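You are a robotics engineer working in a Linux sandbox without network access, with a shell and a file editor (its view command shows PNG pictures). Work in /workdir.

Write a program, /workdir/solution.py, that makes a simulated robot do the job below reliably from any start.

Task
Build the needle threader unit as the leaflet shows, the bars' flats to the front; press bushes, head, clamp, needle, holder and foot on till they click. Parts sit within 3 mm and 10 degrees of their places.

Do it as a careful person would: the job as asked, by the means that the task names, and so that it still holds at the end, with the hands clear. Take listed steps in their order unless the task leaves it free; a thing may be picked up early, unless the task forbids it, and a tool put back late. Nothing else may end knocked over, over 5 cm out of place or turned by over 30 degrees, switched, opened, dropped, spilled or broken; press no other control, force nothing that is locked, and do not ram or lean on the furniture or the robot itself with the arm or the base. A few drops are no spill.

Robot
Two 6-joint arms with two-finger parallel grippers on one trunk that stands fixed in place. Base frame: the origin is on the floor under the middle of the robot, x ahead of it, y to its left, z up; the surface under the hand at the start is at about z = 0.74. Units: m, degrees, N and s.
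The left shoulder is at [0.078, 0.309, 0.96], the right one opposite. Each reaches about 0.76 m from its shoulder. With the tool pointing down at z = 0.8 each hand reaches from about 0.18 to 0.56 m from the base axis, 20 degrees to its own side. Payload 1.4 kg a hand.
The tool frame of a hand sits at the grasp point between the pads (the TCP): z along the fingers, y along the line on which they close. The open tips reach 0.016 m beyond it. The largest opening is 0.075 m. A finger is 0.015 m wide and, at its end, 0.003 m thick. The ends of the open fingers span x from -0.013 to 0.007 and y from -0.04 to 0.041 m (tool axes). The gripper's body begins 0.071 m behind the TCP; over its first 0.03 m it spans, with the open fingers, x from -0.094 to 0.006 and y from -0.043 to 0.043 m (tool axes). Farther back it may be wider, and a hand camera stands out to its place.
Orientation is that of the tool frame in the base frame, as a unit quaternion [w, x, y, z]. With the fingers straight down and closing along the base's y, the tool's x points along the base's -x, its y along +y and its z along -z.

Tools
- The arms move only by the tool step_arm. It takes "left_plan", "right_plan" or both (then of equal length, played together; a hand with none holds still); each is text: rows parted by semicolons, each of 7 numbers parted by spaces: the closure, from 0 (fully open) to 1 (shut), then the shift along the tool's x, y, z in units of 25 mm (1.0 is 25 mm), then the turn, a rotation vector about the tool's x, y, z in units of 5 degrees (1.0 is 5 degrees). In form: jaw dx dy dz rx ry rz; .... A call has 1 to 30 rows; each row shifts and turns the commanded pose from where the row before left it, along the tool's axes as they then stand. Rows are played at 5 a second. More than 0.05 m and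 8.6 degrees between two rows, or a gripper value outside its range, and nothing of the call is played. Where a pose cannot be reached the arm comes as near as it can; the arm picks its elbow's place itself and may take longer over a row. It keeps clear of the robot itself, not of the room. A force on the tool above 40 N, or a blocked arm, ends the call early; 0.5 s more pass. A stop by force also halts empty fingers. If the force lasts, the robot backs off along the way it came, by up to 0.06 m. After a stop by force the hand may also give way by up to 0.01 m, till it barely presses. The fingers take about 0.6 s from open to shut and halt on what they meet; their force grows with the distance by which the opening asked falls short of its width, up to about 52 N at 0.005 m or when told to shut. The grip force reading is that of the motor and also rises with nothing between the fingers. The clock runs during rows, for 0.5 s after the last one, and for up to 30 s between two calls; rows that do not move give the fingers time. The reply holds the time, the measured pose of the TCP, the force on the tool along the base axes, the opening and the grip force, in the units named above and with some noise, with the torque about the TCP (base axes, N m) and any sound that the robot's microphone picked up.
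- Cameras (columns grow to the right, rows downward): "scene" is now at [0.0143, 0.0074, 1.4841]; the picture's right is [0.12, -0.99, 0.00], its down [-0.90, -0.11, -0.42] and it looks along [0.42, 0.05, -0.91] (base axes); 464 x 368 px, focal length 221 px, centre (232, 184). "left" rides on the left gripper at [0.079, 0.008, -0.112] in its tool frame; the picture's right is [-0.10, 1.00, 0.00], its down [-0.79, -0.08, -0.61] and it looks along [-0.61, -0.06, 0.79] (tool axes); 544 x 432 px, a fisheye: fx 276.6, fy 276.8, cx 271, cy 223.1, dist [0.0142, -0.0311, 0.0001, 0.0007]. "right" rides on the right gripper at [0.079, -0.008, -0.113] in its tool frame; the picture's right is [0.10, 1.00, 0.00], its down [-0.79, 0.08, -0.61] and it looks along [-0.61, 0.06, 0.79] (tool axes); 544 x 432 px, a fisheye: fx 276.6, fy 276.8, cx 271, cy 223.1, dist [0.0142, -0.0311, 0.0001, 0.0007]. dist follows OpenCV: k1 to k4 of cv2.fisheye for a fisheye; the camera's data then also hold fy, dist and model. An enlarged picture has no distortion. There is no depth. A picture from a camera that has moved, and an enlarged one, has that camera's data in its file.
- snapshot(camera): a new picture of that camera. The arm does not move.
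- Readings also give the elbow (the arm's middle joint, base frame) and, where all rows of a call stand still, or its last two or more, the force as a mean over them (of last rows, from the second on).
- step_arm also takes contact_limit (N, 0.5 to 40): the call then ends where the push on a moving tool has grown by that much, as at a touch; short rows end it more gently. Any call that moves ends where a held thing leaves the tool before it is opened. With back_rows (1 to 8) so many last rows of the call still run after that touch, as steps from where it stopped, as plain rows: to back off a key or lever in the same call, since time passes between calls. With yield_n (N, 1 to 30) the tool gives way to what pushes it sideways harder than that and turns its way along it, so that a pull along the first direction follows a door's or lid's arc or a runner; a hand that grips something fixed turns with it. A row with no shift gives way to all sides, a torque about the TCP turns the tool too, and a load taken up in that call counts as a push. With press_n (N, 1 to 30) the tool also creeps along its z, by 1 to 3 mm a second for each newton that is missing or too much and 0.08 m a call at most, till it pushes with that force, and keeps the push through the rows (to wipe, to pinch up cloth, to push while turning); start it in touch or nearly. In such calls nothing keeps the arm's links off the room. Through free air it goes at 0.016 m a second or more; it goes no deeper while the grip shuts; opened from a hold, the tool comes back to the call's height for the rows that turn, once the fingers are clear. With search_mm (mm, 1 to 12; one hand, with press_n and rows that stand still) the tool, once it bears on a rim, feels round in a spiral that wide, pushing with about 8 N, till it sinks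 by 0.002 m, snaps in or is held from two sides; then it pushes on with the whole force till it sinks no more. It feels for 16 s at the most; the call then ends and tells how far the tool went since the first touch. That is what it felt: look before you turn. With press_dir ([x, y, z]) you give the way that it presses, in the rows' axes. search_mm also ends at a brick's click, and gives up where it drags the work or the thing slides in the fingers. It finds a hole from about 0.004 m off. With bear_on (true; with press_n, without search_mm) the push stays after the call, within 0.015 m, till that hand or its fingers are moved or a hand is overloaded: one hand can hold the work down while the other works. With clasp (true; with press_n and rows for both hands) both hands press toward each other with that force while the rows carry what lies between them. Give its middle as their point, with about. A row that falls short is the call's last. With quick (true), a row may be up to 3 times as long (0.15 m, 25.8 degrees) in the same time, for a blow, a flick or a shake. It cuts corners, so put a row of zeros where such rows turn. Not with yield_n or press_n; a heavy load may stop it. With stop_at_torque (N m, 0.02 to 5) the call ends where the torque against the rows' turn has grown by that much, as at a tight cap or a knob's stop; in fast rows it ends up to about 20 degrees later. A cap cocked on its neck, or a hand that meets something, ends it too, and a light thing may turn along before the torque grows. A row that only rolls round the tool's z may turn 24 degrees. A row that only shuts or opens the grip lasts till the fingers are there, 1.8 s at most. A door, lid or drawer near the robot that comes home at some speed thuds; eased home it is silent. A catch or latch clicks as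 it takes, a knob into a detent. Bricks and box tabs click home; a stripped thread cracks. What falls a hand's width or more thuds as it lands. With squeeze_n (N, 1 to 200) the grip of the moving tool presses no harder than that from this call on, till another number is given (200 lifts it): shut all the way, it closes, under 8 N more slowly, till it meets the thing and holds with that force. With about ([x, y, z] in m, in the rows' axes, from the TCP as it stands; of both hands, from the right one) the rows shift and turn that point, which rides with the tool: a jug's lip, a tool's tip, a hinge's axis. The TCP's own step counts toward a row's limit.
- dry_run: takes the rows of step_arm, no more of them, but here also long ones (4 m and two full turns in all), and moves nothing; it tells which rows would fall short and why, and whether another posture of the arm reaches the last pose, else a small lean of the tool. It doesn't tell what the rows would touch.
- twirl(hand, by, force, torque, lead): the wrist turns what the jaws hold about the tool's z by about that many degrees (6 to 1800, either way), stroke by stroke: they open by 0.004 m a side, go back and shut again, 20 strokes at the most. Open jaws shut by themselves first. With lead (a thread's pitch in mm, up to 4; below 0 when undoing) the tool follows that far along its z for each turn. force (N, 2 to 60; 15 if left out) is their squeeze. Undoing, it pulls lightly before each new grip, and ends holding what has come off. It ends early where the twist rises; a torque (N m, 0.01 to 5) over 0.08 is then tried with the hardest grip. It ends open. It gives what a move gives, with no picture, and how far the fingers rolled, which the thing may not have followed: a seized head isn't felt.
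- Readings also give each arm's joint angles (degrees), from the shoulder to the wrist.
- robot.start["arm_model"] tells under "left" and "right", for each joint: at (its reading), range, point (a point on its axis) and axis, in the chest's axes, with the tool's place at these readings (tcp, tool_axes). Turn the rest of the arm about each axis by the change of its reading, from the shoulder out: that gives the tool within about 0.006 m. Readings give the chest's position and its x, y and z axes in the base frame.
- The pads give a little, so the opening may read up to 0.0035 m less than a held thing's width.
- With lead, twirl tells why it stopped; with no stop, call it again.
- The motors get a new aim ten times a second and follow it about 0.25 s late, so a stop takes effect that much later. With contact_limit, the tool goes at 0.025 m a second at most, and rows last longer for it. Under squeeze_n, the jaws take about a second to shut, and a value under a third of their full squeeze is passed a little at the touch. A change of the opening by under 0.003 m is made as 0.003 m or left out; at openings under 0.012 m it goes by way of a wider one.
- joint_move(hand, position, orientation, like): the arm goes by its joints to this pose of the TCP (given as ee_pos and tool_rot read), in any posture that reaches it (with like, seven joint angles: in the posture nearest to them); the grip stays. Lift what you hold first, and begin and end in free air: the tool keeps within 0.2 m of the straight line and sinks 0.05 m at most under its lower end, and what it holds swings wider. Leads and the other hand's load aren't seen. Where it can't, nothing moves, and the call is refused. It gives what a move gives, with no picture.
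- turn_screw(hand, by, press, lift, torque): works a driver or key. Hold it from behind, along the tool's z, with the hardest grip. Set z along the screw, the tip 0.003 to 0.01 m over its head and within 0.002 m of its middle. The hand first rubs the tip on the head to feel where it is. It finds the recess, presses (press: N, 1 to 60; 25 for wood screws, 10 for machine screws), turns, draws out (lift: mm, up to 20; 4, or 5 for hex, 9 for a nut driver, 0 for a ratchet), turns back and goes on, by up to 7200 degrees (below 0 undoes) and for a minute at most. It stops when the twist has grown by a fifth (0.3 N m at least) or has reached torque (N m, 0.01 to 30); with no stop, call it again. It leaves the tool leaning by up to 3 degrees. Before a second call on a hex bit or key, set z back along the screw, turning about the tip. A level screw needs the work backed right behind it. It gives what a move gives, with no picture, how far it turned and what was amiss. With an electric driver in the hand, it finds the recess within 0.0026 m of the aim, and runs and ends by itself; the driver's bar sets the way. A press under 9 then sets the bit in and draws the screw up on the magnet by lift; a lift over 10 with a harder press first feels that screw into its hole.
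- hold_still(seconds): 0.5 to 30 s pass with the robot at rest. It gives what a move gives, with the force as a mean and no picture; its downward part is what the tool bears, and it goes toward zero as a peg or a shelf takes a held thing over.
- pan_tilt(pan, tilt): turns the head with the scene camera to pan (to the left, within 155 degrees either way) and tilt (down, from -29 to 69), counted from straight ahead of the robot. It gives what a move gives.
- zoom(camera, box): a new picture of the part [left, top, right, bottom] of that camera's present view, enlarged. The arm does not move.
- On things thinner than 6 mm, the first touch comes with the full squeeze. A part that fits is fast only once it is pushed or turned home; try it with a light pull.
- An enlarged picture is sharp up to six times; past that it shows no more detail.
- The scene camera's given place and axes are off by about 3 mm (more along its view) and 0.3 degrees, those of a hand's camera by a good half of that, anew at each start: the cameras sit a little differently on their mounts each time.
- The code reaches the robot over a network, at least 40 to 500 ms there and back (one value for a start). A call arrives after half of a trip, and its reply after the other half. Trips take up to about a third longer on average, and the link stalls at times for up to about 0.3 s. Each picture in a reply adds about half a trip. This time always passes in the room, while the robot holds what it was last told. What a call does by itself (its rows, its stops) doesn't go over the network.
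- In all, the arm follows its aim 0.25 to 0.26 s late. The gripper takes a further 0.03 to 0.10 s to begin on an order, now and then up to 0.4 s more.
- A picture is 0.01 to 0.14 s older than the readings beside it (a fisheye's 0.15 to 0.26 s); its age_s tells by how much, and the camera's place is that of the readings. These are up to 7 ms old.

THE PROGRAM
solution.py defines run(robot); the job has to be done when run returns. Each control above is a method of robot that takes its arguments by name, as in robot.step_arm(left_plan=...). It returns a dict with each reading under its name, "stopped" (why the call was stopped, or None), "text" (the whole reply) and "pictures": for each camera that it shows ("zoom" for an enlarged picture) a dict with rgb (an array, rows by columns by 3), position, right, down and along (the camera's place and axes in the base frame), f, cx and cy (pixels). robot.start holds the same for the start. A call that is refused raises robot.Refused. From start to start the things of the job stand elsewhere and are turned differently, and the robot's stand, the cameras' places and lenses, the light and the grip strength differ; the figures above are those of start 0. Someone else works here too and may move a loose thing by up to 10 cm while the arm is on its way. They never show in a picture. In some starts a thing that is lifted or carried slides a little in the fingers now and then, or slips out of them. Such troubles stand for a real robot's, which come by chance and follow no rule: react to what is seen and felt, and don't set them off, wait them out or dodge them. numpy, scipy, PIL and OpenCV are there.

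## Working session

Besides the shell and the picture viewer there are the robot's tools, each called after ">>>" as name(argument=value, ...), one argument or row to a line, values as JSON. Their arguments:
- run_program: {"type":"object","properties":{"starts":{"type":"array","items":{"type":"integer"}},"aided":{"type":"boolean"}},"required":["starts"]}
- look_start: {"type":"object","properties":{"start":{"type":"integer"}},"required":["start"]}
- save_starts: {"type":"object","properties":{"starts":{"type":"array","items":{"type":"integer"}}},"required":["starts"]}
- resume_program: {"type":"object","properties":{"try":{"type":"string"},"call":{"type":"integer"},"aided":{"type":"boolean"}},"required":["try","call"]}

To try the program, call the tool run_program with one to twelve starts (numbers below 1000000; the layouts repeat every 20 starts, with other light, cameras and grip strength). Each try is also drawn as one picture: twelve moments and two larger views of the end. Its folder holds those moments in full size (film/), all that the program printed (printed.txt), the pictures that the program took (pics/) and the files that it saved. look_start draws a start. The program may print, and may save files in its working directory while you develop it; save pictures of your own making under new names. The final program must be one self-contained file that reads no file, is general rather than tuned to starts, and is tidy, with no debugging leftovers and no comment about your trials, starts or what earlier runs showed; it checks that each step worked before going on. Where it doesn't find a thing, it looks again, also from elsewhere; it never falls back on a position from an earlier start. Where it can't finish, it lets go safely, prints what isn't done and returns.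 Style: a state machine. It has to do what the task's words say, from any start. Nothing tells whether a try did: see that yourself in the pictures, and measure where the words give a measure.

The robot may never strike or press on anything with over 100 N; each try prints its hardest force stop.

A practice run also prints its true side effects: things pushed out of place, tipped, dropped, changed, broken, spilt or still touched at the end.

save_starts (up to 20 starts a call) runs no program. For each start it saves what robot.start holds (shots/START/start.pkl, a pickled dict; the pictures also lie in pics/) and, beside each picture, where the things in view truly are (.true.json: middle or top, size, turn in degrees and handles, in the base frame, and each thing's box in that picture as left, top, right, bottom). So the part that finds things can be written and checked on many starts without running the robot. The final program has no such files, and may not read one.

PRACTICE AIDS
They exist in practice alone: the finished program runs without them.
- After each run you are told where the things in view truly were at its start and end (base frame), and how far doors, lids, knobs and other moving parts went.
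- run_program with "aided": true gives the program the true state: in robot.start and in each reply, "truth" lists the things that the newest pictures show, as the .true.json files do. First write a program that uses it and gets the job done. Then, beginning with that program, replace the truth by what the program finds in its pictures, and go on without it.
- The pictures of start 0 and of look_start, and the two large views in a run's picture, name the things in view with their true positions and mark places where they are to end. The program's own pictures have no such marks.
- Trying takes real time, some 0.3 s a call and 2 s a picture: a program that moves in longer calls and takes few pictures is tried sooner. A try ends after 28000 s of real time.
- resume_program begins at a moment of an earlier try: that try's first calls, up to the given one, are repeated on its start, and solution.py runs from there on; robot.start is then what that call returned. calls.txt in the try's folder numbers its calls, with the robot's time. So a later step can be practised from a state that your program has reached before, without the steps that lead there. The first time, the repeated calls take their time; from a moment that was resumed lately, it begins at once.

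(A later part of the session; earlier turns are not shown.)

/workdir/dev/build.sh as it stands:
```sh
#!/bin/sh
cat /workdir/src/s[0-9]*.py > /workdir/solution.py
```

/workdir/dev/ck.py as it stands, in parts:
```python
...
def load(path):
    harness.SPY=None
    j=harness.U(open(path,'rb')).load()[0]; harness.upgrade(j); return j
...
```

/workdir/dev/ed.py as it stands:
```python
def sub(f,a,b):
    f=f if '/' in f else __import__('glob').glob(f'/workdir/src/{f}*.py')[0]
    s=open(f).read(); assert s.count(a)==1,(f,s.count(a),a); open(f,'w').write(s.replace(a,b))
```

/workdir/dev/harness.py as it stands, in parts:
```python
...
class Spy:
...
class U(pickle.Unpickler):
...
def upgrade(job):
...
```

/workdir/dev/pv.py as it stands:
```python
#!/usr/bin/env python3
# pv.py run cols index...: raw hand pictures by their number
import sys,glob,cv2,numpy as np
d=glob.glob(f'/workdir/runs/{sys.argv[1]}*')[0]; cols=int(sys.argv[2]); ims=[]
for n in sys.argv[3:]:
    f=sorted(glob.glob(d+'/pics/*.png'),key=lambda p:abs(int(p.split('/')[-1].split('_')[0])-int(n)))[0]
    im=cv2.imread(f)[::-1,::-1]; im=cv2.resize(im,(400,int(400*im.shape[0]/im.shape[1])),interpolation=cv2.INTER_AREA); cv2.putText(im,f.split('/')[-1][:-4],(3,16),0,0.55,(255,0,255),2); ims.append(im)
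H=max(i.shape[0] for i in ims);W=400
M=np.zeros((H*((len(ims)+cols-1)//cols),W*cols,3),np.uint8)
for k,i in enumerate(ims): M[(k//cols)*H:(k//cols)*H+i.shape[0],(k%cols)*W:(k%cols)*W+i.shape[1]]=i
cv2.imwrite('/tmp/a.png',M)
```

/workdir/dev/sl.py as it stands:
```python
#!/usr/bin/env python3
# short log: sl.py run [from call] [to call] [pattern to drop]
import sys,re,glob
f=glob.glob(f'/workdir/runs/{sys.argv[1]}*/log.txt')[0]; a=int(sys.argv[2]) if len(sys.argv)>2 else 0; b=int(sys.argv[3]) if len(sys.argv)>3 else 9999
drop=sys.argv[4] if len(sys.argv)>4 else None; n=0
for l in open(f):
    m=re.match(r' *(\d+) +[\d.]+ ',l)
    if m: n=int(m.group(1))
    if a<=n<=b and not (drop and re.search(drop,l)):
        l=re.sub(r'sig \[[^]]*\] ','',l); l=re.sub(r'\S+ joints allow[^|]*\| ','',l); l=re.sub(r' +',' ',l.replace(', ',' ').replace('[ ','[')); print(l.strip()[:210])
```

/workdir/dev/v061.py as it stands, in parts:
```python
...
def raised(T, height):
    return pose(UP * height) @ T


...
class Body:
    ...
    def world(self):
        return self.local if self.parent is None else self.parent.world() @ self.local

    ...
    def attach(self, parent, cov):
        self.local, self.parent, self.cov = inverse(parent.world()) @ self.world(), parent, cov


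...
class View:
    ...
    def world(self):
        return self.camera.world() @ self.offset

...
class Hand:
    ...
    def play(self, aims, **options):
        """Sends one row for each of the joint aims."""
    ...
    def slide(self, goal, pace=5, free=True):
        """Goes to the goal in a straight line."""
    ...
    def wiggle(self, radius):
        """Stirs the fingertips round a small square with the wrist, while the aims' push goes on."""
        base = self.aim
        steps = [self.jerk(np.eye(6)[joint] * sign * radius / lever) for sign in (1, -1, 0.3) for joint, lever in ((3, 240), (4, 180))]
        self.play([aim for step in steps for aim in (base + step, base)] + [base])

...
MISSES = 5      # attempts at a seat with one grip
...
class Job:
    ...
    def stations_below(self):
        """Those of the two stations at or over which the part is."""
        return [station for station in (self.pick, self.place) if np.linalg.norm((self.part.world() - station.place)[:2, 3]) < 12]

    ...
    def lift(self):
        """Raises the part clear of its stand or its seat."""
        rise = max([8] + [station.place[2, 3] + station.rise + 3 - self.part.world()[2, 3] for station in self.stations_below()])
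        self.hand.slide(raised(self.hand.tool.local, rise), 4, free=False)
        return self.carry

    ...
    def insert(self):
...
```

```bash
cd /workdir; python3 dev/sl.py 043_start470 1036 1052 'nudge|alt' | cut -c1-170; cd dev; PYTHONPATH=. python3 - <<'E'
from ed import sub
sub('s8','''        """Raises the part clear of its stand or its seat."""
        rise = max([8] + [station.place[2, 3] + station.rise + 3 - self.part.world()[2, 3] for station in self.stations_below()])
        self.hand.slide(raised(self.hand.tool.local, rise), 4, free=False)
        return self.carry
''','''        """Raises the part clear of its stand or its seat. One that sticks there is stirred, and else let go to be gripped anew."""
        hand, stations = self.hand, self.stations_below()
        rise = max([8] + [station.place[2, 3] + station.rise + 3 - self.part.world()[2, 3] for station in stations])
        goal = raised(hand.tool.local, rise)
        hand.slide(goal, 4, free=False)
        for radius in (0.5, 1.2, None):
            if not stations or goal[2, 3] - hand.tool.local[2, 3] < max(rise / 2.5, 8):
                return self.carry
            if radius:
                hand.wiggle(radius)
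        print(f'the {self.part.name} sticks, and is let go')
        hand.relax()
        self.part.failures.append(stations[0].tool)
        self.place, self.misses = stations[0], MISSES
        return self.release
''')
sub('s8','''            hand.play([(hand.aim + hand.q) / 2, hand.q, hand.q])
''','''            hand.relax()
''')
sub('s5','''    def pushing(self, point, force):
''','''    def relax(self):
        """Ends a push or a pull."""
        self.play([(self.aim + self.q) / 2, self.q, self.q])

    def pushing(self, point, force):
''')
E
```

```text
1036 1621.8 fit W all 0.51/2244 part 0.60/131 left [-0.2 1.1 1.2 -0.1 -0.2 0.1] presser b [0.0 0.1 -0.3] needle ba [0.1 0.1 -0.1] shaft [-0.0 0.1 -0.4]
1036 1621.8 true holder [-1.1 0.2 0.1] yaw 0/0 tilt 0/0
1037 1621.8 fit Z all 0.67/481 part 0.67/204 left [0.1 -0.2 -0.2 -0.0 0.1 -0.0]
1037 1621.8 true holder [-1.1 0.2 0.1] yaw 0/0 tilt 0/0
# real 2441
1037 1621.8 GRASP holder
1038 1624.9 slide 19 miss [-0.21 -0.75 0.19 -0.05 -0.12 -0.01] F [-0.7 1.1 0.3] gap 25.6
1038 1624.9 settle [-0.2 -0.8 0.2 -0.1 -0.1 -0. ] 0 -> [-0.2 -0.8 0.2 -0.1 -0.1 -0. ]
1039 1627.7 slide 14 miss [1.14 1.16 -0.35 -0.21 -0.07 0.13] F [-1.3 0.9 -0.3] gap 25.6
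1040 1628.9 settle [1.2 1.1 -0.3 -0.2 -0.1 0.1] 1 -> [-0.2 -0. -0.4 -0.2 -0.1 -0. ]
1041 1628.9 fit Z all 0.61/447 part 0.55/237 left [-0.7 0.6 0.4 -0.1 0.0 -0.1]
1041 1628.9 true holder [-1.1 0.2 0.1] yaw 0/0 tilt 0/0
1041 1628.9 settle [-0.4 -0.5 0. -0.3 -0.1 -0.1] 0 -> [-0.4 -0.5 0. -0.3 -0.1 -0.1]
1043 1631.3 fit Z all 0.61/408 part 0.58/204 left [0.0 0.4 0.3 -0.0 0.0 -0.0] holder [0.1 -0.0 0.0 -0.0 0.6 0.1]
1043 1631.3 true holder [-0.3 0.3 0.1] yaw 0/0 tilt 0/1
1043 1631.3 LIFT holder gap 11.6 off [-76.86 -188.02 -173.78] tilt [0.61 0.04] yaw 0.1 hold [-0.86 -0.16 -0.21 -0.29 0.66 -0.08]
1044 1634.6 slide 21 miss [-1.33 -0.98 20.15 0.05 -0.05 -0.11] F [1.1 -0.3 -7.4] gap 11.6
# real 2462
1044 1634.6 CARRY holder gap 11.6 off [-75.55 -187.06 -172.95] tilt [0.66 0.09] yaw 0.2
1046 1641.1 fit W all 0.54/1896 part 0.42/129 left [0.6 -0.1 -0.8 0.1 -0.0 -0.0] holder [-0.0 -0.2 -0.0 0.2 0.1 0.0] presser b [0.0 0.2 -0.4] needle ba [0.0 0.2 -2.0] sha
1046 1641.1 true holder [0.3 0.2 0.1] yaw 0/0 tilt 1/0
1047 1641.1 fit Z all 0.55/1879 part 0.59/108 left [-0.2 -0.2 0.2 -0.0 0.1 -0.0] holder [0.0 -0.1 0.0 0.1 0.0 -0.0] presser b [-0.0 0.2 -3.1] needle ba [0.1 0.2 -2.6] sha
1047 1641.1 true holder [0.1 0.2 0.2] yaw 0/0 tilt 1/0
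# real 2479
1047 1641.1 ALIGN holder gap 11.2 off [-1.47 -2.24 22.12] tilt [0.03 -0. ] yaw 0.2 hold [-0.81 -0.21 -0.2 -0.22 0.67 -0.13]
1048 1644.6 slide 9 miss [-1.13 1.27 0.59 0.16 0.42 -0.08] F [0.7 -0.8 0.1] gap 11.2
1049 1645.8 settle [-1.3 1.3 -0.4 0.2 0.4 -0.1] 1 -> [0.4 0.1 0. -0.3 0.1 0.3]
1050 1645.8 fit Z all 0.54/1907 part 0.65/109 left [0.3 -0.9 -0.4 0.0 0.0 0.1] holder [0.0 -0.0 0.0 -0.1 0.1 -0.1] presser b [0.0 0.3 -1.1] needle ba [0.1 0.2 -2.3] shaft
1050 1645.8 true holder [-0.4 -0. 0.2] yaw 0/-0 tilt 1/0
```

```bash
cd /workdir; for d in runs/061_*; do echo -n "$(basename $d) $(stat -c %y $d/pics/000_left.png | cut -c12-19) $(stat -c %y $d/printed.txt | cut -c12-19); "; done; echo; python3 - <<'E'
import os,json
R='runs/061_start573'
calls=[l.split() for l in open(R+'/calls.txt')]
pc=[int(c[0]) for c in calls if c[-1] in('zoom','snapshot')]
pics=sorted(f for f in os.listdir(R+'/pics') if f.endswith('png') and not f.startswith('000'))
m=dict(zip(pc,pics))
def d(c):
    p=m.get(int(c[0]))
    if not p: return c[-1][:4]
    j=json.load(open(R+'/pics/'+p[:-3]+'json')); return p[:-4]+(str([round(x*1000) for x in j['position']]) if 'zoom' not in p else '')
print('; '.join(f"{c[0]} {float(c[1]):.0f} {d(c)}" for c in calls if int(c[0])>693))
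E
python3 dev/pv.py 061_start573 4 $(ls runs/061_start573/pics | grep -E "(left|right).png" | cut -c1-3 | awk '$1>750' | tail -12 | tr '\n' ' ')
```

```text
061_start572 00:00:00 18:58:44; 061_start573 00:00:00 19:01:48; 061_start574 00:00:00 18:54:26; 061_start575 00:00:00 18:59:12; 061_start576 00:00:00 18:58:19; 061_start577 00:00:00 18:55:54; 061_start578 00:00:00 19:01:02; 061_start579 00:00:00 18:55:52; 061_start581 00:00:00 18:55:32; 061_start582 00:00:00 18:57:06; 061_start583 00:00:00 19:06:15; 061_start585 00:00:00 18:58:48; 
694 1407 step; 695 1411 step; 696 1412 join; 697 1413 step; 698 1420 step; 699 1420 761_right[234, -178, 896]; 700 1421 762_right[234, -178, 896]; 701 1422 763_right[234, -178, 896]; 702 1422 764_right[234, -178, 896]; 703 1423 765_right[234, -178, 896]; 704 1424 766_right[234, -178, 896]; 705 1426 hold; 706 1433 step; 707 1434 join; 708 1436 step; 709 1444 step; 710 1448 step; 711 1448 773_left[211, 164, 909]; 712 1449 774_zoom; 713 1451 step; 714 1452 join; 715 1454 hold; 716 1456 join; 717 1457 step; 718 1460 step; 719 1460 781_left[207, 116, 932]; 720 1461 782_zoom; 721 1462 step; 722 1463 join; 723 1464 hold; 724 1466 join; 725 1468 step; 726 1470 step; 727 1470 789_left[205, 101, 940]; 728 1471 790_zoom; 729 1472 step; 730 1473 join; 731 1475 hold; 732 1483 step; 733 1487 step; 734 1488 join; 735 1489 step; 736 1496 step; 737 1498 step; 738 1498 801_right[232, -205, 876]; 739 1499 802_zoom; 740 1504 step; 741 1506 join; 742 1507 hold; 743 1508 step; 744 1509 step; 745 1510 join; 746 1512 hold; 747 1513 step; 748 1514 step; 749 1515 join; 750 1516 hold; 751 1518 step; 752 1519 step; 753 1520 join; 754 1521 hold; 755 1523 step; 756 1524 step; 757 1525 join; 758 1526 hold; 759 1527 step; 760 1528 step; 761 1530 join; 762 1531 hold; 763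 1532 step; 764 1533 step; 765 1534 join; 766 1536 hold; 767 1537 step; 768 1538 step; 769 1539 join; 770 1540 hold; 771 1542 step; 772 1547 step; 773 1555 step; 774 1556 step; 775 1557 join; 776 1558 step; 777 1567 step; 778 1571 step; 779 1571 842_left[210, 161, 889]; 780 1572 843_zoom; 781 1572 844_left[210, 161, 889]; 782 1573 845_zoom; 783 1574 step; 784 1575 join; 785 1577 hold; 786 1585 step; 787 1589 step; 788 1590 join; 789 1592 step; 790 1599 step; 791 1600 step; 792 1600 856_right[187, -135, 895]; 793 1601 857_zoom; 794 1603 step; 795 1604 join; 796 1605 hold; 797 1613 step; 798 1614 step; 799 1615 join; 800 1616 step; 801 1625 step; 802 1629 step; 803 1629 867_left[207, 115, 918]; 804 1630 868_zoom; 805 1632 step; 806 1633 join; 807 1634 hold; 808 1636 join; 809 1637 step; 810 1640 step; 811 1641 875_left[212, 163, 909]; 812 1641 876_zoom; 813 1644 step; 814 1645 join; 815 1646 hold; 816 1648 join; 817 1649 step; 818 1653 step; 819 1654 883_left[206, 117, 932]; 820 1654 884_zoom; 821 1655 step; 822 1656 join; 823 1658 hold; 824 1659 join; 825 1661 step; 826 1663 step; 827 1663 892_left[205, 97, 943]; 828 1664 893_zoom; 829 1665 step; 830 1666 join; 831 1667 hold; 832 1676 step; 833 1680 step; 834 1680 join; 835 1682 step; 836 1689 step; 837 1690 step; 838 1691 903_right[185, -131, 895]; 839 1691 904_zoom; 840 1693 step; 841 1694 join; 842 1695 hold; 843 1703 step; 844 1704 step; 845 1705 join; 846 1707 step; 847 1715 step; 848 1719 step; 849 1720 914_left[212, 184, 878]; 850 1720 915_zoom; 851 1722 step; 852 1724 join; 853 1725 hold; 854 1726 join; 855 1728 step; 856 1730 step; 857 1730 922_left[212, 159, 893]; 858 1731 923_zoom; 859 1733 step; 860 1734 join; 861 1735 hold; 862 1738 step; 863 1742 step; 864 1743 join
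```

View /tmp/a.png

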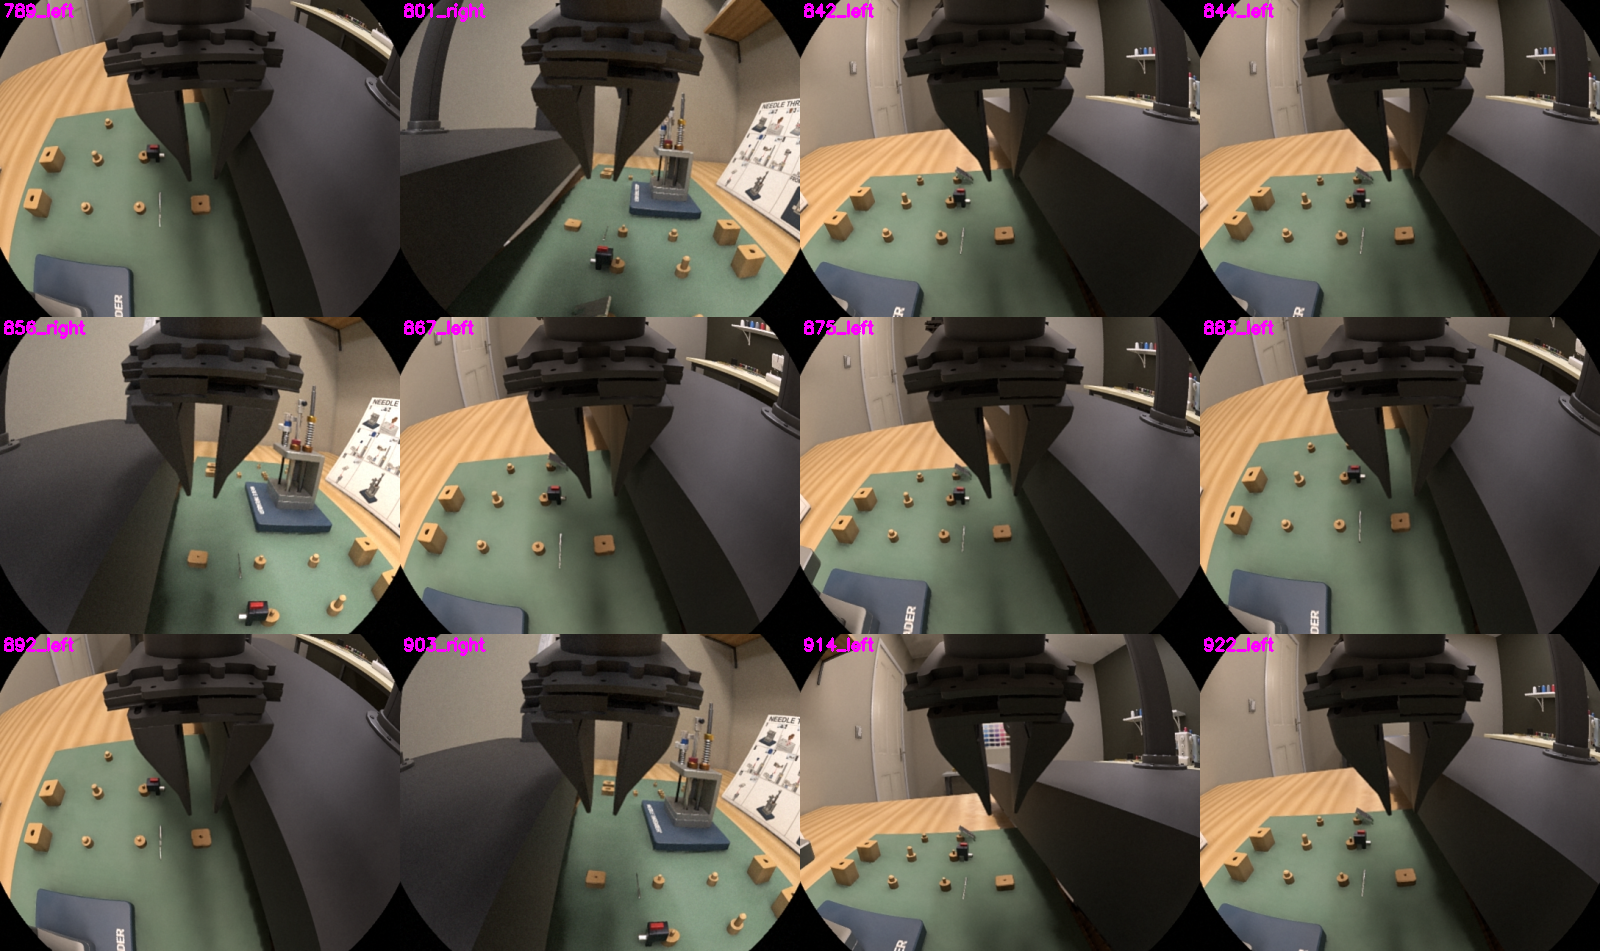

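```bash
cd /workdir/dev; PYTHONPATH=. python3 - <<'E'
from ed import sub
sub('s8','''One that sticks there is stirred, and else let go to be gripped anew."""
        hand, stations = self.hand, self.stations_below()
''','''One that sticks there is stirred, and at last let go to be gripped anew."""
        hand, stations, start = self.hand, self.stations_below(), self.hand.tool.local
''')
sub('s8','''        goal = raised(hand.tool.local, rise)
        hand.slide(goal, 4, free=False)
        for radius in (0.5, 1.2, None):
            if not stations or goal[2, 3] - hand.tool.local[2, 3] < max(rise / 2.5, 8):
                return self.carry
            if radius:
                hand.wiggle(radius)
        print(f'the {self.part.name} sticks, and is let go')
        hand.relax()
''','''        for radius in (0.5, 1.2, 2):
            hand.slide(raised(start, rise), 4, free=False)
            if not stations or rise - (hand.tool.local - start)[2, 3] < max(rise / 2.5, 8):
                return self.carry
            print(f'the {self.part.name} sticks')
            hand.wiggle(radius)
        hand.slide(start, 3, free=False)
''')
sub('s8','''            hand.relax()
''','''            hand.play([(hand.aim + hand.q) / 2, hand.q, hand.q])
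''')
sub('s5','''    def relax(self):
        """Ends a push or a pull."""
        self.play([(self.aim + self.q) / 2, self.q, self.q])

''','')
E
cd /workdir; sh dev/build.sh; cp solution.py dev/v062.py; diff dev/v061.py solution.py; awk 'length>140' solution.py | wc -l
cat > dev/t_lift.py <<'E'
import sys; sys.path.insert(0,'/workdir/dev')
import harness; from harness import *
class R: start=pickle.load(open('/workdir/shots/0/start.pkl','rb')); Refused=Exception
harness.SPY=Spy(R)
f=sorted(glob.glob('/workdir/runs/057_start540/ck/*_grasp_needle.pkl'))[0]
for stuck in (False,True):
    job,st,n=U(open(f,'rb')).load(); upgrade(job); h,p=job.hand,job.part
    h.tool.local=p.world()@job.pick.grip; p.attach(h.tool,p.cov)
    def slide(goal,*a,**k):
        if not stuck: h.tool.local=goal
    h.slide=slide; h.wiggle=lambda r:None; h.open_to=lambda g:None
    s=job.lift(); names=[s.__name__]
    while names[-1] not in('carry','approach'): s=s(); names.append(s.__name__)
    print(stuck,names,p.parent.name)
E
python3 dev/t_lift.py
```

```text
1864,1867c1864,1876
<         """Raises the part clear of its stand or its seat."""
<         rise = max([8] + [station.place[2, 3] + station.rise + 3 - self.part.world()[2, 3] for station in self.stations_below()])
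<         self.hand.slide(raised(self.hand.tool.local, rise), 4, free=False)
<         return self.carry
---
>         """Raises the part clear of its stand or its seat. One that sticks there is stirred, and at last let go to be gripped anew."""
>         hand, stations, start = self.hand, self.stations_below(), self.hand.tool.local
>         rise = max([8] + [station.place[2, 3] + station.rise + 3 - self.part.world()[2, 3] for station in stations])
>         for radius in (0.5, 1.2, 2):
>             hand.slide(raised(start, rise), 4, free=False)
>             if not stations or rise - (hand.tool.local - start)[2, 3] < max(rise / 2.5, 8):
>                 return self.carry
>             print(f'the {self.part.name} sticks')
>             hand.wiggle(radius)
>         hand.slide(start, 3, free=False)
>         self.part.failures.append(stations[0].tool)
>         self.place, self.misses = stations[0], MISSES
>         return self.release
0
False ['carry'] right
the needle sticks
the needle sticks
the needle sticks
True ['release', 'search', 'plan', 'approach'] board
```

>>> run_program(
  starts=[573,586,587,588,589,590,591,593,595,597,600],
)

```text
start 573: the program ran to its end; ended at 1657 s after 812 calls; force stops 0; side effects: none; picture: runs/062_start573/film.png
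truly, at the start (base frame, m): threader shaft middle [0.42, 0.24, 0.812], turned -90.0 degrees; needle bar middle [0.421, -0.03, 0.818], turned -90.0 degrees; presser bar middle [0.421, -0.095, 0.835], turned -90.0 degrees; oil ring middle [0.35, -0.03, 0.764], turned -90.0 degrees; presser spring middle [0.35, -0.095, 0.778], turned -90.0 degrees; presser collar middle [0.35, -0.16, 0.765], turned -90.0 degrees; return spring middle [0.42, 0.305, 0.772], turned -90.0 degrees; threader lever middle [0.35, 0.255, 0.766], turned -90.0 degrees; stop collar middle [0.35, 0.33, 0.765], turned -90.0 degrees; bronze bush middle [0.507, 0.235, 0.748], turned -146.0 degrees; bronze bush middle [0.409, 0.003, 0.761], turned -22.0 degrees; threader head middle [0.295, 0.236, 0.767], turned -90.0 degrees; needle clamp middle [0.29, -0.036, 0.77], turned -90.0 degrees; foot holder middle [0.288, -0.095, 0.771], turned -90.0 degrees; zigzag foot middle [0.285, -0.16, 0.765], turned -90.0 degrees; head frame middle [0.35, 0.105, 0.818], turned -90.0 degrees
truly, at the end (base frame, m): threader shaft middle [0.342, 0.121, 0.838], turned -89.0 degrees; needle bar middle [0.349, 0.093, 0.844], turned -89.0 degrees; presser bar middle [0.367, 0.093, 0.861], turned -90.0 degrees; oil ring middle [0.348, 0.093, 0.861], turned -45.0 degrees; presser spring middle [0.367, 0.093, 0.874], turned -45.0 degrees; presser collar middle [0.367, 0.093, 0.895], turned -43.0 degrees; return spring middle [0.342, 0.121, 0.86], turned 179.0 degrees; threader lever middle [0.342, 0.136, 0.876], turned -91.0 degrees; stop collar middle [0.342, 0.122, 0.883], turned -143.0 degrees; bronze bush middle [0.348, 0.093, 0.849], turned -142.0 degrees; bronze bush middle [0.367, 0.093, 0.849], turned -96.0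 degrees; threader head middle [0.346, 0.118, 0.893], turned -89.0 degrees; needle clamp middle [0.348, 0.087, 0.91], turned -90.0 degrees; machine needle middle [0.348, 0.093, 0.931], turned -90.0 degrees; foot holder middle [0.364, 0.093, 0.944], turned -90.0 degrees; zigzag foot middle [0.353, 0.093, 0.952], turned -90.0 degrees
grasp was cut short: the hand has stopped short
All parts are fitted.

start 586: the program ran to its end; ended at 1561 s after 818 calls; force stops 0; side effects: none; picture: runs/062_start586/film.png
truly, at the start (base frame, m): threader shaft middle [0.47, 0.24, 0.812], turned -90.0 degrees; needle bar middle [0.471, -0.03, 0.818], turned -90.0 degrees; presser bar middle [0.471, -0.095, 0.835], turned -90.0 degrees; oil ring middle [0.4, -0.03, 0.764], turned -90.0 degrees; presser spring middle [0.4, -0.095, 0.778], turned -90.0 degrees; presser collar middle [0.4, -0.16, 0.765], turned -90.0 degrees; threader lever middle [0.4, 0.255, 0.766], turned -90.0 degrees; stop collar middle [0.4, 0.33, 0.765], turned -90.0 degrees; bronze bush middle [0.37, -0.024, 0.761], turned -160.0 degrees; bronze bush middle [0.534, 0.333, 0.747], turned 63.0 degrees; threader head middle [0.344, 0.236, 0.767], turned -90.0 degrees; needle clamp middle [0.34, -0.036, 0.77], turned -90.0 degrees; foot holder middle [0.338, -0.095, 0.771], turned -90.0 degrees; zigzag foot middle [0.335, -0.16, 0.765], turned -90.0 degrees; head frame middle [0.4, 0.105, 0.818], turned -90.0 degrees; threader parts board middle [0.375, 0.105, 0.758], turned -90.0 degrees
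truly, at the end (base frame, m): threader shaft middle [0.392, 0.121, 0.838], turned -89.0 degrees; needle bar middle [0.399, 0.093, 0.844], turned -89.0 degrees; presser bar middle [0.417, 0.093, 0.861], turned -89.0 degrees; oil ring middle [0.398, 0.093, 0.861], turned -43.0 degrees; presser spring middle [0.417, 0.093, 0.874], turned -30.0 degrees; presser collar middle [0.417, 0.093, 0.895], turned -59.0 degrees; return spring middle [0.392, 0.121, 0.86], turned -179.0 degrees; threader lever middle [0.392, 0.136, 0.876], turned -92.0 degrees; stop collar middle [0.392, 0.122, 0.883], turned -134.0 degrees; bronze bush middle [0.417, 0.093, 0.849], turned -143.0 degrees; bronze bush middle [0.398, 0.093, 0.849], turned -114.0 degrees; threader head middle [0.396, 0.118, 0.893], turned -89.0 degrees; needle clamp middle [0.398, 0.087, 0.91], turned -90.0 degrees; machine needle middle [0.398, 0.093, 0.931], turned -90.0 degrees; foot holder middle [0.414, 0.093, 0.944], turned -89.0 degrees; zigzag foot middle [0.403, 0.093, 0.952], turned -90.0 degrees
All parts are fitted.

start 587: the program ran to its end; ended at 1559 s after 820 calls; force stops 0; side effects: none; picture: runs/062_start587/film.png
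truly, at the start (base frame, m): threader shaft middle [0.52, 0.14, 0.812], turned -90.0 degrees; needle bar middle [0.521, -0.13, 0.818], turned -90.0 degrees; presser bar middle [0.521, -0.195, 0.835], turned -90.0 degrees; oil ring middle [0.45, -0.13, 0.764], turned -90.0 degrees; presser spring middle [0.45, -0.195, 0.778], turned -90.0 degrees; presser collar middle [0.45, -0.26, 0.765], turned -90.0 degrees; return spring middle [0.52, 0.205, 0.772], turned -90.0 degrees; threader lever middle [0.45, 0.155, 0.766], turned -90.0 degrees; stop collar middle [0.45, 0.23, 0.765], turned -90.0 degrees; bronze bush middle [0.306, 0.222, 0.761], turned -97.0 degrees; bronze bush middle [0.289, 0.058, 0.761], turned 149.0 degrees; threader head middle [0.394, 0.136, 0.767], turned -90.0 degrees; needle clamp middle [0.39, -0.136, 0.77], turned -90.0 degrees; foot holder middle [0.388, -0.195, 0.771], turned -90.0 degrees; zigzag foot middle [0.385, -0.26, 0.765], turned -90.0 degrees; head frame middle [0.45, 0.005, 0.818], turned -90.0 degrees
truly, at the end (base frame, m): threader shaft middle [0.442, 0.021, 0.838], turned -91.0 degrees; needle bar middle [0.449, -0.007, 0.844], turned -90.0 degrees; presser bar middle [0.468, -0.007, 0.861], turned -89.0 degrees; oil ring middle [0.449, -0.007, 0.861], turned -102.0 degrees; presser spring middle [0.467, -0.007, 0.874], turned -105.0 degrees; presser collar middle [0.467, -0.007, 0.895], turned -60.0 degrees; return spring middle [0.442, 0.022, 0.86], turned -164.0 degrees; threader lever middle [0.442, 0.036, 0.876], turned -93.0 degrees; stop collar middle [0.442, 0.022, 0.883], turned -126.0 degrees; bronze bush middle [0.467, -0.007, 0.849], turned -81.0 degrees; bronze bush middle [0.448, -0.007, 0.849],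 turned -174.0 degrees; threader head middle [0.446, 0.018, 0.893], turned -90.0 degrees; needle clamp middle [0.448, -0.013, 0.91], turned -91.0 degrees; machine needle middle [0.448, -0.007, 0.931], turned -91.0 degrees; foot holder middle [0.465, -0.007, 0.944], turned -89.0 degrees; zigzag foot middle [0.453, -0.007, 0.952], turned -91.0 degrees
All parts are fitted.

start 588: the program ran to its end; ended at 2079 s after 872 calls; force stops 0; side effects: none; picture: runs/062_start588/film.png
truly, at the start (base frame, m): threader shaft middle [0.57, 0.14, 0.812], turned -90.0 degrees; needle bar middle [0.571, -0.13, 0.818], turned -90.0 degrees; presser bar middle [0.571, -0.195, 0.835], turned -90.0 degrees; oil ring middle [0.5, -0.13, 0.764], turned -90.0 degrees; presser spring middle [0.5, -0.195, 0.778], turned -90.0 degrees; presser collar middle [0.5, -0.26, 0.765], turned -90.0 degrees; return spring middle [0.57, 0.205, 0.772], turned -90.0 degrees; threader lever middle [0.5, 0.155, 0.766], turned -90.0 degrees; stop collar middle [0.5, 0.23, 0.765], turned -90.0 degrees; bronze bush middle [0.635, 0.248, 0.748], turned 91.0 degrees; bronze bush middle [0.394, 0.079, 0.761], turned -95.0 degrees; threader head middle [0.444, 0.136, 0.767], turned -90.0 degrees; needle clamp middle [0.44, -0.136, 0.77], turned -90.0 degrees; foot holder middle [0.438, -0.195, 0.771], turned -90.0 degrees; zigzag foot middle [0.435, -0.26, 0.765], turned -90.0 degrees; head frame middle [0.5, 0.005, 0.818], turned -90.0 degrees
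truly, at the end (base frame, m): threader shaft middle [0.493, 0.021, 0.838], turned -90.0 degrees; needle bar middle [0.499, -0.007, 0.844], turned -91.0 degrees; presser bar middle [0.518, -0.007, 0.861], turned -90.0 degrees; oil ring middle [0.498, -0.007, 0.861], turned -104.0 degrees; presser spring middle [0.518, -0.007, 0.874], turned -109.0 degrees; presser collar middle [0.518, -0.007, 0.895], turned -56.0 degrees; return spring middle [0.493, 0.021, 0.86], turned -165.0 degrees; threader lever middle [0.492, 0.036, 0.875], turned -89.0 degrees; stop collar middle [0.5, 0.23, 0.765], turned -90.0 degrees; bronze bush middle [0.517, -0.007, 0.848], turned 66.0 degrees; bronze bush middle [0.498, -0.007, 0.849], turned -128.0 degrees; threader head middle [0.445, 0.137, 0.767], turned -90.0 degrees; needle clamp middle [0.44, -0.136, 0.77], turned -90.0 degrees; machine needle middle [0.38, -0.13, 0.772], turned -90.0 degrees; foot holder middle [0.438, -0.195, 0.771], turned -90.0 degrees; zigzag foot middle [0.435, -0.26, 0.765], turned -90.0 degrees
Not done: rear bush, stop collar, head, clamp, needle, holder, foot

start 589: the program ran to its end; ended at 1496 s after 726 calls; force stops 0; side effects: none; picture: runs/062_start589/film.png
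truly, at the start (base frame, m): threader shaft middle [0.42, 0.09, 0.812], turned -90.0 degrees; needle bar middle [0.421, -0.18, 0.818], turned -90.0 degrees; presser bar middle [0.421, -0.245, 0.835], turned -90.0 degrees; oil ring middle [0.35, -0.18, 0.764], turned -90.0 degrees; presser spring middle [0.35, -0.245, 0.778], turned -90.0 degrees; presser collar middle [0.35, -0.31, 0.765], turned -90.0 degrees; return spring middle [0.42, 0.155, 0.772], turned -90.0 degrees; threader lever middle [0.35, 0.105, 0.766], turned -90.0 degrees; stop collar middle [0.35, 0.18, 0.765], turned -90.0 degrees; bronze bush middle [0.237, -0.256, 0.761], turned 116.0 degrees; bronze bush middle [0.267, 0.009, 0.761], turned -131.0 degrees; threader head middle [0.294, 0.086, 0.767], turned -90.0 degrees; needle clamp middle [0.29, -0.186, 0.77], turned -90.0 degrees; foot holder middle [0.288, -0.245, 0.771], turned -90.0 degrees; zigzag foot middle [0.285, -0.31, 0.765], turned -90.0 degrees; head frame middle [0.35, -0.045, 0.818], turned -90.0 degrees
truly, at the end (base frame, m): threader shaft middle [0.342, -0.029, 0.838], turned -89.0 degrees; needle bar middle [0.349, -0.057, 0.844], turned -90.0 degrees; presser bar middle [0.367, -0.057, 0.861], turned -91.0 degrees; oil ring middle [0.348, -0.057, 0.861], turned -104.0 degrees; presser spring middle [0.367, -0.057, 0.874], turned -90.0 degrees; presser collar middle [0.367, -0.057, 0.895], turned -73.0 degrees; return spring middle [0.342, -0.029, 0.86], turned -168.0 degrees; threader lever middle [0.342, -0.014, 0.876], turned -91.0 degrees; stop collar middle [0.342, -0.028, 0.883], turned -110.0 degrees; bronze bush middle [0.367, -0.057, 0.849], turned 101.0 degrees; bronze bush middle [0.348, -0.057, 0.849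], turned -158.0 degrees; threader head middle [0.346, -0.032, 0.893], turned -90.0 degrees; needle clamp middle [0.348, -0.063, 0.91], turned -91.0 degrees; machine needle middle [0.348, -0.057, 0.931], turned -91.0 degrees; foot holder middle [0.364, -0.057, 0.944], turned -91.0 degrees; zigzag foot middle [0.353, -0.057, 0.952], turned -90.0 degrees
All parts are fitted.

start 590: the program ran to its end; ended at 1173 s after 675 calls; force stops 0; side effects: none; picture: runs/062_start590/film.png
truly, at the start (base frame, m): threader shaft middle [0.52, 0.24, 0.812], turned -90.0 degrees; needle bar middle [0.521, -0.03, 0.818], turned -90.0 degrees; presser bar middle [0.521, -0.095, 0.835], turned -90.0 degrees; oil ring middle [0.45, -0.03, 0.764], turned -90.0 degrees; presser spring middle [0.45, -0.095, 0.778], turned -90.0 degrees; presser collar middle [0.45, -0.16, 0.765], turned -90.0 degrees; return spring middle [0.52, 0.305, 0.772], turned -90.0 degrees; threader lever middle [0.45, 0.255, 0.766], turned -90.0 degrees; stop collar middle [0.45, 0.33, 0.765], turned -90.0 degrees; bronze bush middle [0.313, 0.177, 0.761], turned -65.0 degrees; bronze bush middle [0.295, 0.333, 0.761], turned 6.0 degrees; threader head middle [0.395, 0.236, 0.767], turned -90.0 degrees; needle clamp middle [0.39, -0.036, 0.77], turned -90.0 degrees; foot holder middle [0.388, -0.095, 0.771], turned -90.0 degrees; zigzag foot middle [0.385, -0.16, 0.765], turned -90.0 degrees; head frame middle [0.45, 0.105, 0.818], turned -90.0 degrees
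truly, at the end (base frame, m): threader shaft middle [0.442, 0.121, 0.838], turned -91.0 degrees; needle bar middle [0.449, 0.093, 0.844], turned -90.0 degrees; presser bar middle [0.467, 0.093, 0.861], turned -91.0 degrees; oil ring middle [0.448, 0.093, 0.861], turned -45.0 degrees; presser spring middle [0.467, 0.093, 0.874], turned -45.0 degrees; presser collar middle [0.467, 0.093, 0.895], turned -76.0 degrees; return spring middle [0.442, 0.121, 0.86], turned -180.0 degrees; threader lever middle [0.442, 0.136, 0.876], turned -92.0 degrees; stop collar middle [0.441, 0.121, 0.883], turned -141.0 degrees; bronze bush middle [0.467, 0.093, 0.849], turned -64.0 degrees; bronze bush middle [0.448, 0.093, 0.849], turned -22.0 degrees; threader head middle [0.446, 0.118, 0.893], turned -89.0 degrees; needle clamp middle [0.448, 0.086, 0.91], turned -90.0 degrees; machine needle middle [0.448, 0.093, 0.931], turned -90.0 degrees; foot holder middle [0.464, 0.093, 0.944], turned -91.0 degrees; zigzag foot middle [0.453, 0.093, 0.952], turned -89.0 degrees
All parts are fitted.

start 591: the program ran to its end; ended at 1506 s after 746 calls; force stops 0; side effects: none; picture: runs/062_start591/film.png
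truly, at the start (base frame, m): threader shaft middle [0.42, 0.29, 0.812], turned -90.0 degrees; needle bar middle [0.421, 0.02, 0.818], turned -90.0 degrees; presser bar middle [0.421, -0.045, 0.835], turned -90.0 degrees; oil ring middle [0.35, 0.02, 0.764], turned -90.0 degrees; presser spring middle [0.35, -0.045, 0.778], turned -90.0 degrees; presser collar middle [0.35, -0.11, 0.765], turned -90.0 degrees; return spring middle [0.42, 0.355, 0.772], turned -90.0 degrees; threader lever middle [0.35, 0.305, 0.766], turned -90.0 degrees; stop collar middle [0.35, 0.38, 0.765], turned -90.0 degrees; bronze bush middle [0.386, 0.278, 0.761], turned 62.0 degrees; bronze bush middle [0.231, 0.145, 0.761], turned -18.0 degrees; threader head middle [0.294, 0.286, 0.767], turned -90.0 degrees; needle clamp middle [0.29, 0.014, 0.77], turned -90.0 degrees; foot holder middle [0.288, -0.045, 0.771], turned -90.0 degrees; zigzag foot middle [0.285, -0.11, 0.765], turned -90.0 degrees; head frame middle [0.35, 0.155, 0.818], turned -90.0 degrees
truly, at the end (base frame, m): threader shaft middle [0.342, 0.171, 0.838], turned -92.0 degrees; needle bar middle [0.349, 0.143, 0.844], turned -90.0 degrees; presser bar middle [0.367, 0.143, 0.861], turned -90.0 degrees; oil ring middle [0.348, 0.143, 0.861], turned -45.0 degrees; presser spring middle [0.367, 0.143, 0.874], turned -60.0 degrees; presser collar middle [0.367, 0.143, 0.895], turned -44.0 degrees; return spring middle [0.342, 0.171, 0.86], turned 164.0 degrees; threader lever middle [0.342, 0.186, 0.876], turned -92.0 degrees; stop collar middle [0.341, 0.172, 0.883], turned -153.0 degrees; bronze bush middle [0.348, 0.143, 0.849], turned 18.0 degrees; bronze bush middle [0.367, 0.143, 0.849], turned 29.0 degrees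; threader head middle [0.346, 0.168, 0.893], turned -89.0 degrees; needle clamp middle [0.348, 0.136, 0.91], turned -91.0 degrees; machine needle middle [0.348, 0.143, 0.931], turned -90.0 degrees; foot holder middle [0.365, 0.143, 0.944], turned -90.0 degrees; zigzag foot middle [0.353, 0.143, 0.952], turned -88.0 degrees
All parts are fitted.

start 593: the program ran to its end; ended at 1440 s after 787 calls; force stops 0; side effects: none; picture: runs/062_start593/film.png
truly, at the start (base frame, m): threader shaft middle [0.42, 0.24, 0.812], turned -90.0 degrees; needle bar middle [0.421, -0.03, 0.818], turned -90.0 degrees; presser bar middle [0.421, -0.095, 0.835], turned -90.0 degrees; oil ring middle [0.35, -0.03, 0.764], turned -90.0 degrees; presser spring middle [0.35, -0.095, 0.778], turned -90.0 degrees; presser collar middle [0.35, -0.16, 0.765], turned -90.0 degrees; return spring middle [0.42, 0.305, 0.772], turned -90.0 degrees; threader lever middle [0.35, 0.255, 0.766], turned -90.0 degrees; stop collar middle [0.35, 0.33, 0.765], turned -90.0 degrees; bronze bush middle [0.507, 0.235, 0.748], turned -145.0 degrees; bronze bush middle [0.409, 0.003, 0.761], turned -22.0 degrees; threader head middle [0.294, 0.236, 0.767], turned -90.0 degrees; needle clamp middle [0.29, -0.036, 0.77], turned -90.0 degrees; foot holder middle [0.288, -0.095, 0.771], turned -90.0 degrees; zigzag foot middle [0.285, -0.16, 0.765], turned -90.0 degrees; head frame middle [0.35, 0.105, 0.818], turned -90.0 degrees
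truly, at the end (base frame, m): threader shaft middle [0.342, 0.121, 0.838], turned -90.0 degrees; needle bar middle [0.349, 0.093, 0.844], turned -90.0 degrees; presser bar middle [0.367, 0.093, 0.861], turned -89.0 degrees; oil ring middle [0.348, 0.093, 0.861], turned -42.0 degrees; presser spring middle [0.367, 0.093, 0.874], turned -45.0 degrees; presser collar middle [0.367, 0.093, 0.895], turned -43.0 degrees; return spring middle [0.342, 0.121, 0.86], turned 179.0 degrees; threader lever middle [0.342, 0.136, 0.876], turned -92.0 degrees; stop collar middle [0.342, 0.122, 0.883], turned 145.0 degrees; bronze bush middle [0.348, 0.093, 0.849], turned -159.0 degrees; bronze bush middle [0.367, 0.093, 0.849], turned -103.0 degrees; threader head middle [0.346, 0.118, 0.893], turned -90.0 degrees; needle clamp middle [0.348, 0.087, 0.91], turned -89.0 degrees; machine needle middle [0.348, 0.093, 0.931], turned -90.0 degrees; foot holder middle [0.364, 0.093, 0.944], turned -91.0 degrees; zigzag foot middle [0.353, 0.093, 0.952], turned -89.0 degrees
All parts are fitted.

start 595: the program ran to its end; ended at 1641 s after 745 calls; force stops 0; side effects: none; picture: runs/062_start595/film.png
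truly, at the start (base frame, m): threader shaft middle [0.42, 0.14, 0.812], turned -90.0 degrees; needle bar middle [0.421, -0.13, 0.818], turned -90.0 degrees; presser bar middle [0.421, -0.195, 0.835], turned -90.0 degrees; oil ring middle [0.35, -0.13, 0.764], turned -90.0 degrees; presser spring middle [0.35, -0.195, 0.778], turned -90.0 degrees; presser collar middle [0.35, -0.26, 0.765], turned -90.0 degrees; return spring middle [0.42, 0.205, 0.772], turned -90.0 degrees; threader lever middle [0.35, 0.155, 0.766], turned -90.0 degrees; stop collar middle [0.35, 0.23, 0.765], turned -90.0 degrees; bronze bush middle [0.486, -0.071, 0.748], turned 15.0 degrees; bronze bush middle [0.367, -0.095, 0.761], turned 57.0 degrees; threader head middle [0.294, 0.136, 0.767], turned -90.0 degrees; needle clamp middle [0.29, -0.136, 0.77], turned -90.0 degrees; foot holder middle [0.288, -0.195, 0.771], turned -90.0 degrees; zigzag foot middle [0.285, -0.26, 0.765], turned -90.0 degrees; head frame middle [0.35, 0.005, 0.818], turned -90.0 degrees
truly, at the end (base frame, m): threader shaft middle [0.343, 0.022, 0.838], turned -90.0 degrees; needle bar middle [0.349, -0.007, 0.844], turned -91.0 degrees; presser bar middle [0.368, -0.007, 0.861], turned -90.0 degrees; oil ring middle [0.348, -0.007, 0.861], turned -104.0 degrees; presser spring middle [0.368, -0.007, 0.874], turned -105.0 degrees; presser collar middle [0.367, -0.007, 0.895], turned -90.0 degrees; return spring middle [0.342, 0.021, 0.86], turned -167.0 degrees; threader lever middle [0.343, 0.036, 0.876], turned -93.0 degrees; stop collar middle [0.342, 0.022, 0.883], turned -121.0 degrees; bronze bush middle [0.348, -0.007, 0.849], turned 29.0 degrees; bronze bush middle [0.367, -0.007, 0.849], turned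 54.0 degrees; threader head middle [0.347, 0.018, 0.893], turned -89.0 degrees; needle clamp middle [0.348, -0.013, 0.91], turned -91.0 degrees; machine needle middle [0.348, -0.007, 0.931], turned -89.0 degrees; foot holder middle [0.365, -0.007, 0.944], turned -90.0 degrees; zigzag foot middle [0.353, -0.007, 0.952], turned -89.0 degrees
All parts are fitted.

start 597: the program ran to its end; ended at 1427 s after 803 calls; force stops 0; side effects: none; picture: runs/062_start597/film.png
truly, at the start (base frame, m): threader shaft middle [0.42, 0.09, 0.812], turned -90.0 degrees; needle bar middle [0.421, -0.18, 0.818], turned -90.0 degrees; presser bar middle [0.421, -0.245, 0.835], turned -90.0 degrees; oil ring middle [0.35, -0.18, 0.764], turned -90.0 degrees; presser spring middle [0.35, -0.245, 0.778], turned -90.0 degrees; presser collar middle [0.35, -0.31, 0.765], turned -90.0 degrees; return spring middle [0.42, 0.155, 0.772], turned -90.0 degrees; threader lever middle [0.35, 0.105, 0.766], turned -90.0 degrees; stop collar middle [0.35, 0.18, 0.765], turned -90.0 degrees; bronze bush middle [0.399, 0.119, 0.761], turned 164.0 degrees; bronze bush middle [0.21, -0.044, 0.761], turned 79.0 degrees; threader head middle [0.295, 0.086, 0.767], turned -90.0 degrees; needle clamp middle [0.29, -0.186, 0.77], turned -90.0 degrees; foot holder middle [0.288, -0.245, 0.771], turned -90.0 degrees; zigzag foot middle [0.285, -0.31, 0.765], turned -90.0 degrees; head frame middle [0.35, -0.045, 0.818], turned -90.0 degrees
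truly, at the end (base frame, m): threader shaft middle [0.342, -0.029, 0.838], turned -90.0 degrees; needle bar middle [0.349, -0.057, 0.844], turned -90.0 degrees; presser bar middle [0.368, -0.057, 0.861], turned -90.0 degrees; oil ring middle [0.348, -0.057, 0.86], turned -105.0 degrees; presser spring middle [0.368, -0.057, 0.874], turned -90.0 degrees; presser collar middle [0.367, -0.057, 0.895], turned -73.0 degrees; return spring middle [0.342, -0.029, 0.86], turned -150.0 degrees; threader lever middle [0.342, -0.014, 0.876], turned -92.0 degrees; stop collar middle [0.342, -0.028, 0.883], turned -104.0 degrees; bronze bush middle [0.367, -0.057, 0.849], turned 133.0 degrees; bronze bush middle [0.348, -0.057, 0.848], turned -146.0 degrees; threader head middle [0.346, -0.032, 0.893], turned -90.0 degrees; needle clamp middle [0.349, -0.064, 0.91], turned -90.0 degrees; machine needle middle [0.348, -0.057, 0.931], turned -90.0 degrees; foot holder middle [0.365, -0.057, 0.944], turned -90.0 degrees; zigzag foot middle [0.353, -0.056, 0.952], turned -91.0 degrees
All parts are fitted.

start 600: the program ran to its end; ended at 1430 s after 772 calls; force stops 0; side effects: none; picture: runs/062_start600/film.png
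truly, at the start (base frame, m): threader shaft middle [0.42, 0.14, 0.812], turned -90.0 degrees; needle bar middle [0.421, -0.13, 0.818], turned -90.0 degrees; presser bar middle [0.421, -0.195, 0.835], turned -90.0 degrees; oil ring middle [0.35, -0.13, 0.764], turned -90.0 degrees; presser spring middle [0.35, -0.195, 0.778], turned -90.0 degrees; presser collar middle [0.35, -0.26, 0.765], turned -90.0 degrees; return spring middle [0.42, 0.205, 0.772], turned -90.0 degrees; threader lever middle [0.35, 0.155, 0.766], turned -90.0 degrees; stop collar middle [0.35, 0.23, 0.765], turned -90.0 degrees; bronze bush middle [0.452, -0.088, 0.761], turned 123.0 degrees; bronze bush middle [0.453, 0.095, 0.761], turned -6.0 degrees; threader head middle [0.294, 0.136, 0.767], turned -90.0 degrees; needle clamp middle [0.29, -0.136, 0.77], turned -90.0 degrees; machine needle middle [0.23, -0.13, 0.772], turned -90.0 degrees; foot holder middle [0.288, -0.195, 0.771], turned -90.0 degrees; zigzag foot middle [0.285, -0.26, 0.765], turned -90.0 degrees
truly, at the end (base frame, m): threader shaft middle [0.342, 0.021, 0.838], turned -90.0 degrees; needle bar middle [0.349, -0.007, 0.844], turned -89.0 degrees; presser bar middle [0.367, -0.007, 0.861], turned -91.0 degrees; oil ring middle [0.348, -0.007, 0.861], turned -104.0 degrees; presser spring middle [0.367, -0.007, 0.874], turned -90.0 degrees; presser collar middle [0.367, -0.007, 0.895], turned -75.0 degrees; return spring middle [0.342, 0.021, 0.86], turned -165.0 degrees; threader lever middle [0.342, 0.036, 0.875], turned -93.0 degrees; stop collar middle [0.341, 0.022, 0.883], turned -119.0 degrees; bronze bush middle [0.348, -0.007, 0.849], turned 114.0 degrees; bronze bush middle [0.367, -0.007, 0.849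], turned -9.0 degrees; threader head middle [0.346, 0.018, 0.893], turned -90.0 degrees; needle clamp middle [0.348, -0.013, 0.91], turned -90.0 degrees; machine needle middle [0.348, -0.007, 0.931], turned -90.0 degrees; foot holder middle [0.364, -0.007, 0.944], turned -91.0 degrees; zigzag foot middle [0.353, -0.007, 0.952], turned -89.0 degrees
All parts are fitted.
```

```bash
cd /workdir; cmp solution.py dev/v062.py && cmp solution.py runs/062_start600/solution.py && echo same; grep -n "pan_tilt" runs/062_start588/calls.txt | tr '\n' ';'; python3 dev/pv.py 062_start588 4 $(ls runs/062_start588/pics | grep png | cut -c1-3 | awk '$1>500' | head -12 | tr '\n' ' ')
```

```text
same
3:3 4.6 s pan_tilt;48:48 106.8 s pan_tilt;64:64 147.1 s pan_tilt;137:137 309.5 s pan_tilt;580:580 1282.7 s pan_tilt;594:594 1331.8 s pan_tilt;608:608 1381.1 s pan_tilt;616:616 1395.0 s pan_tilt;624:624 1408.4 s pan_tilt;638:638 1456.8 s pan_tilt;654:654 1494.8 s pan_tilt;676:676 1552.6 s pan_tilt;693:693 1597.4 s pan_tilt;715:715 1666.3 s pan_tilt;747:747 1765.7 s pan_tilt;780:780 1854.9 s pan_tilt;802:802 1907.0 s pan_tilt;825:825 1965.2 s pan_tilt;849:849 2021.9 s pan_tilt;
```

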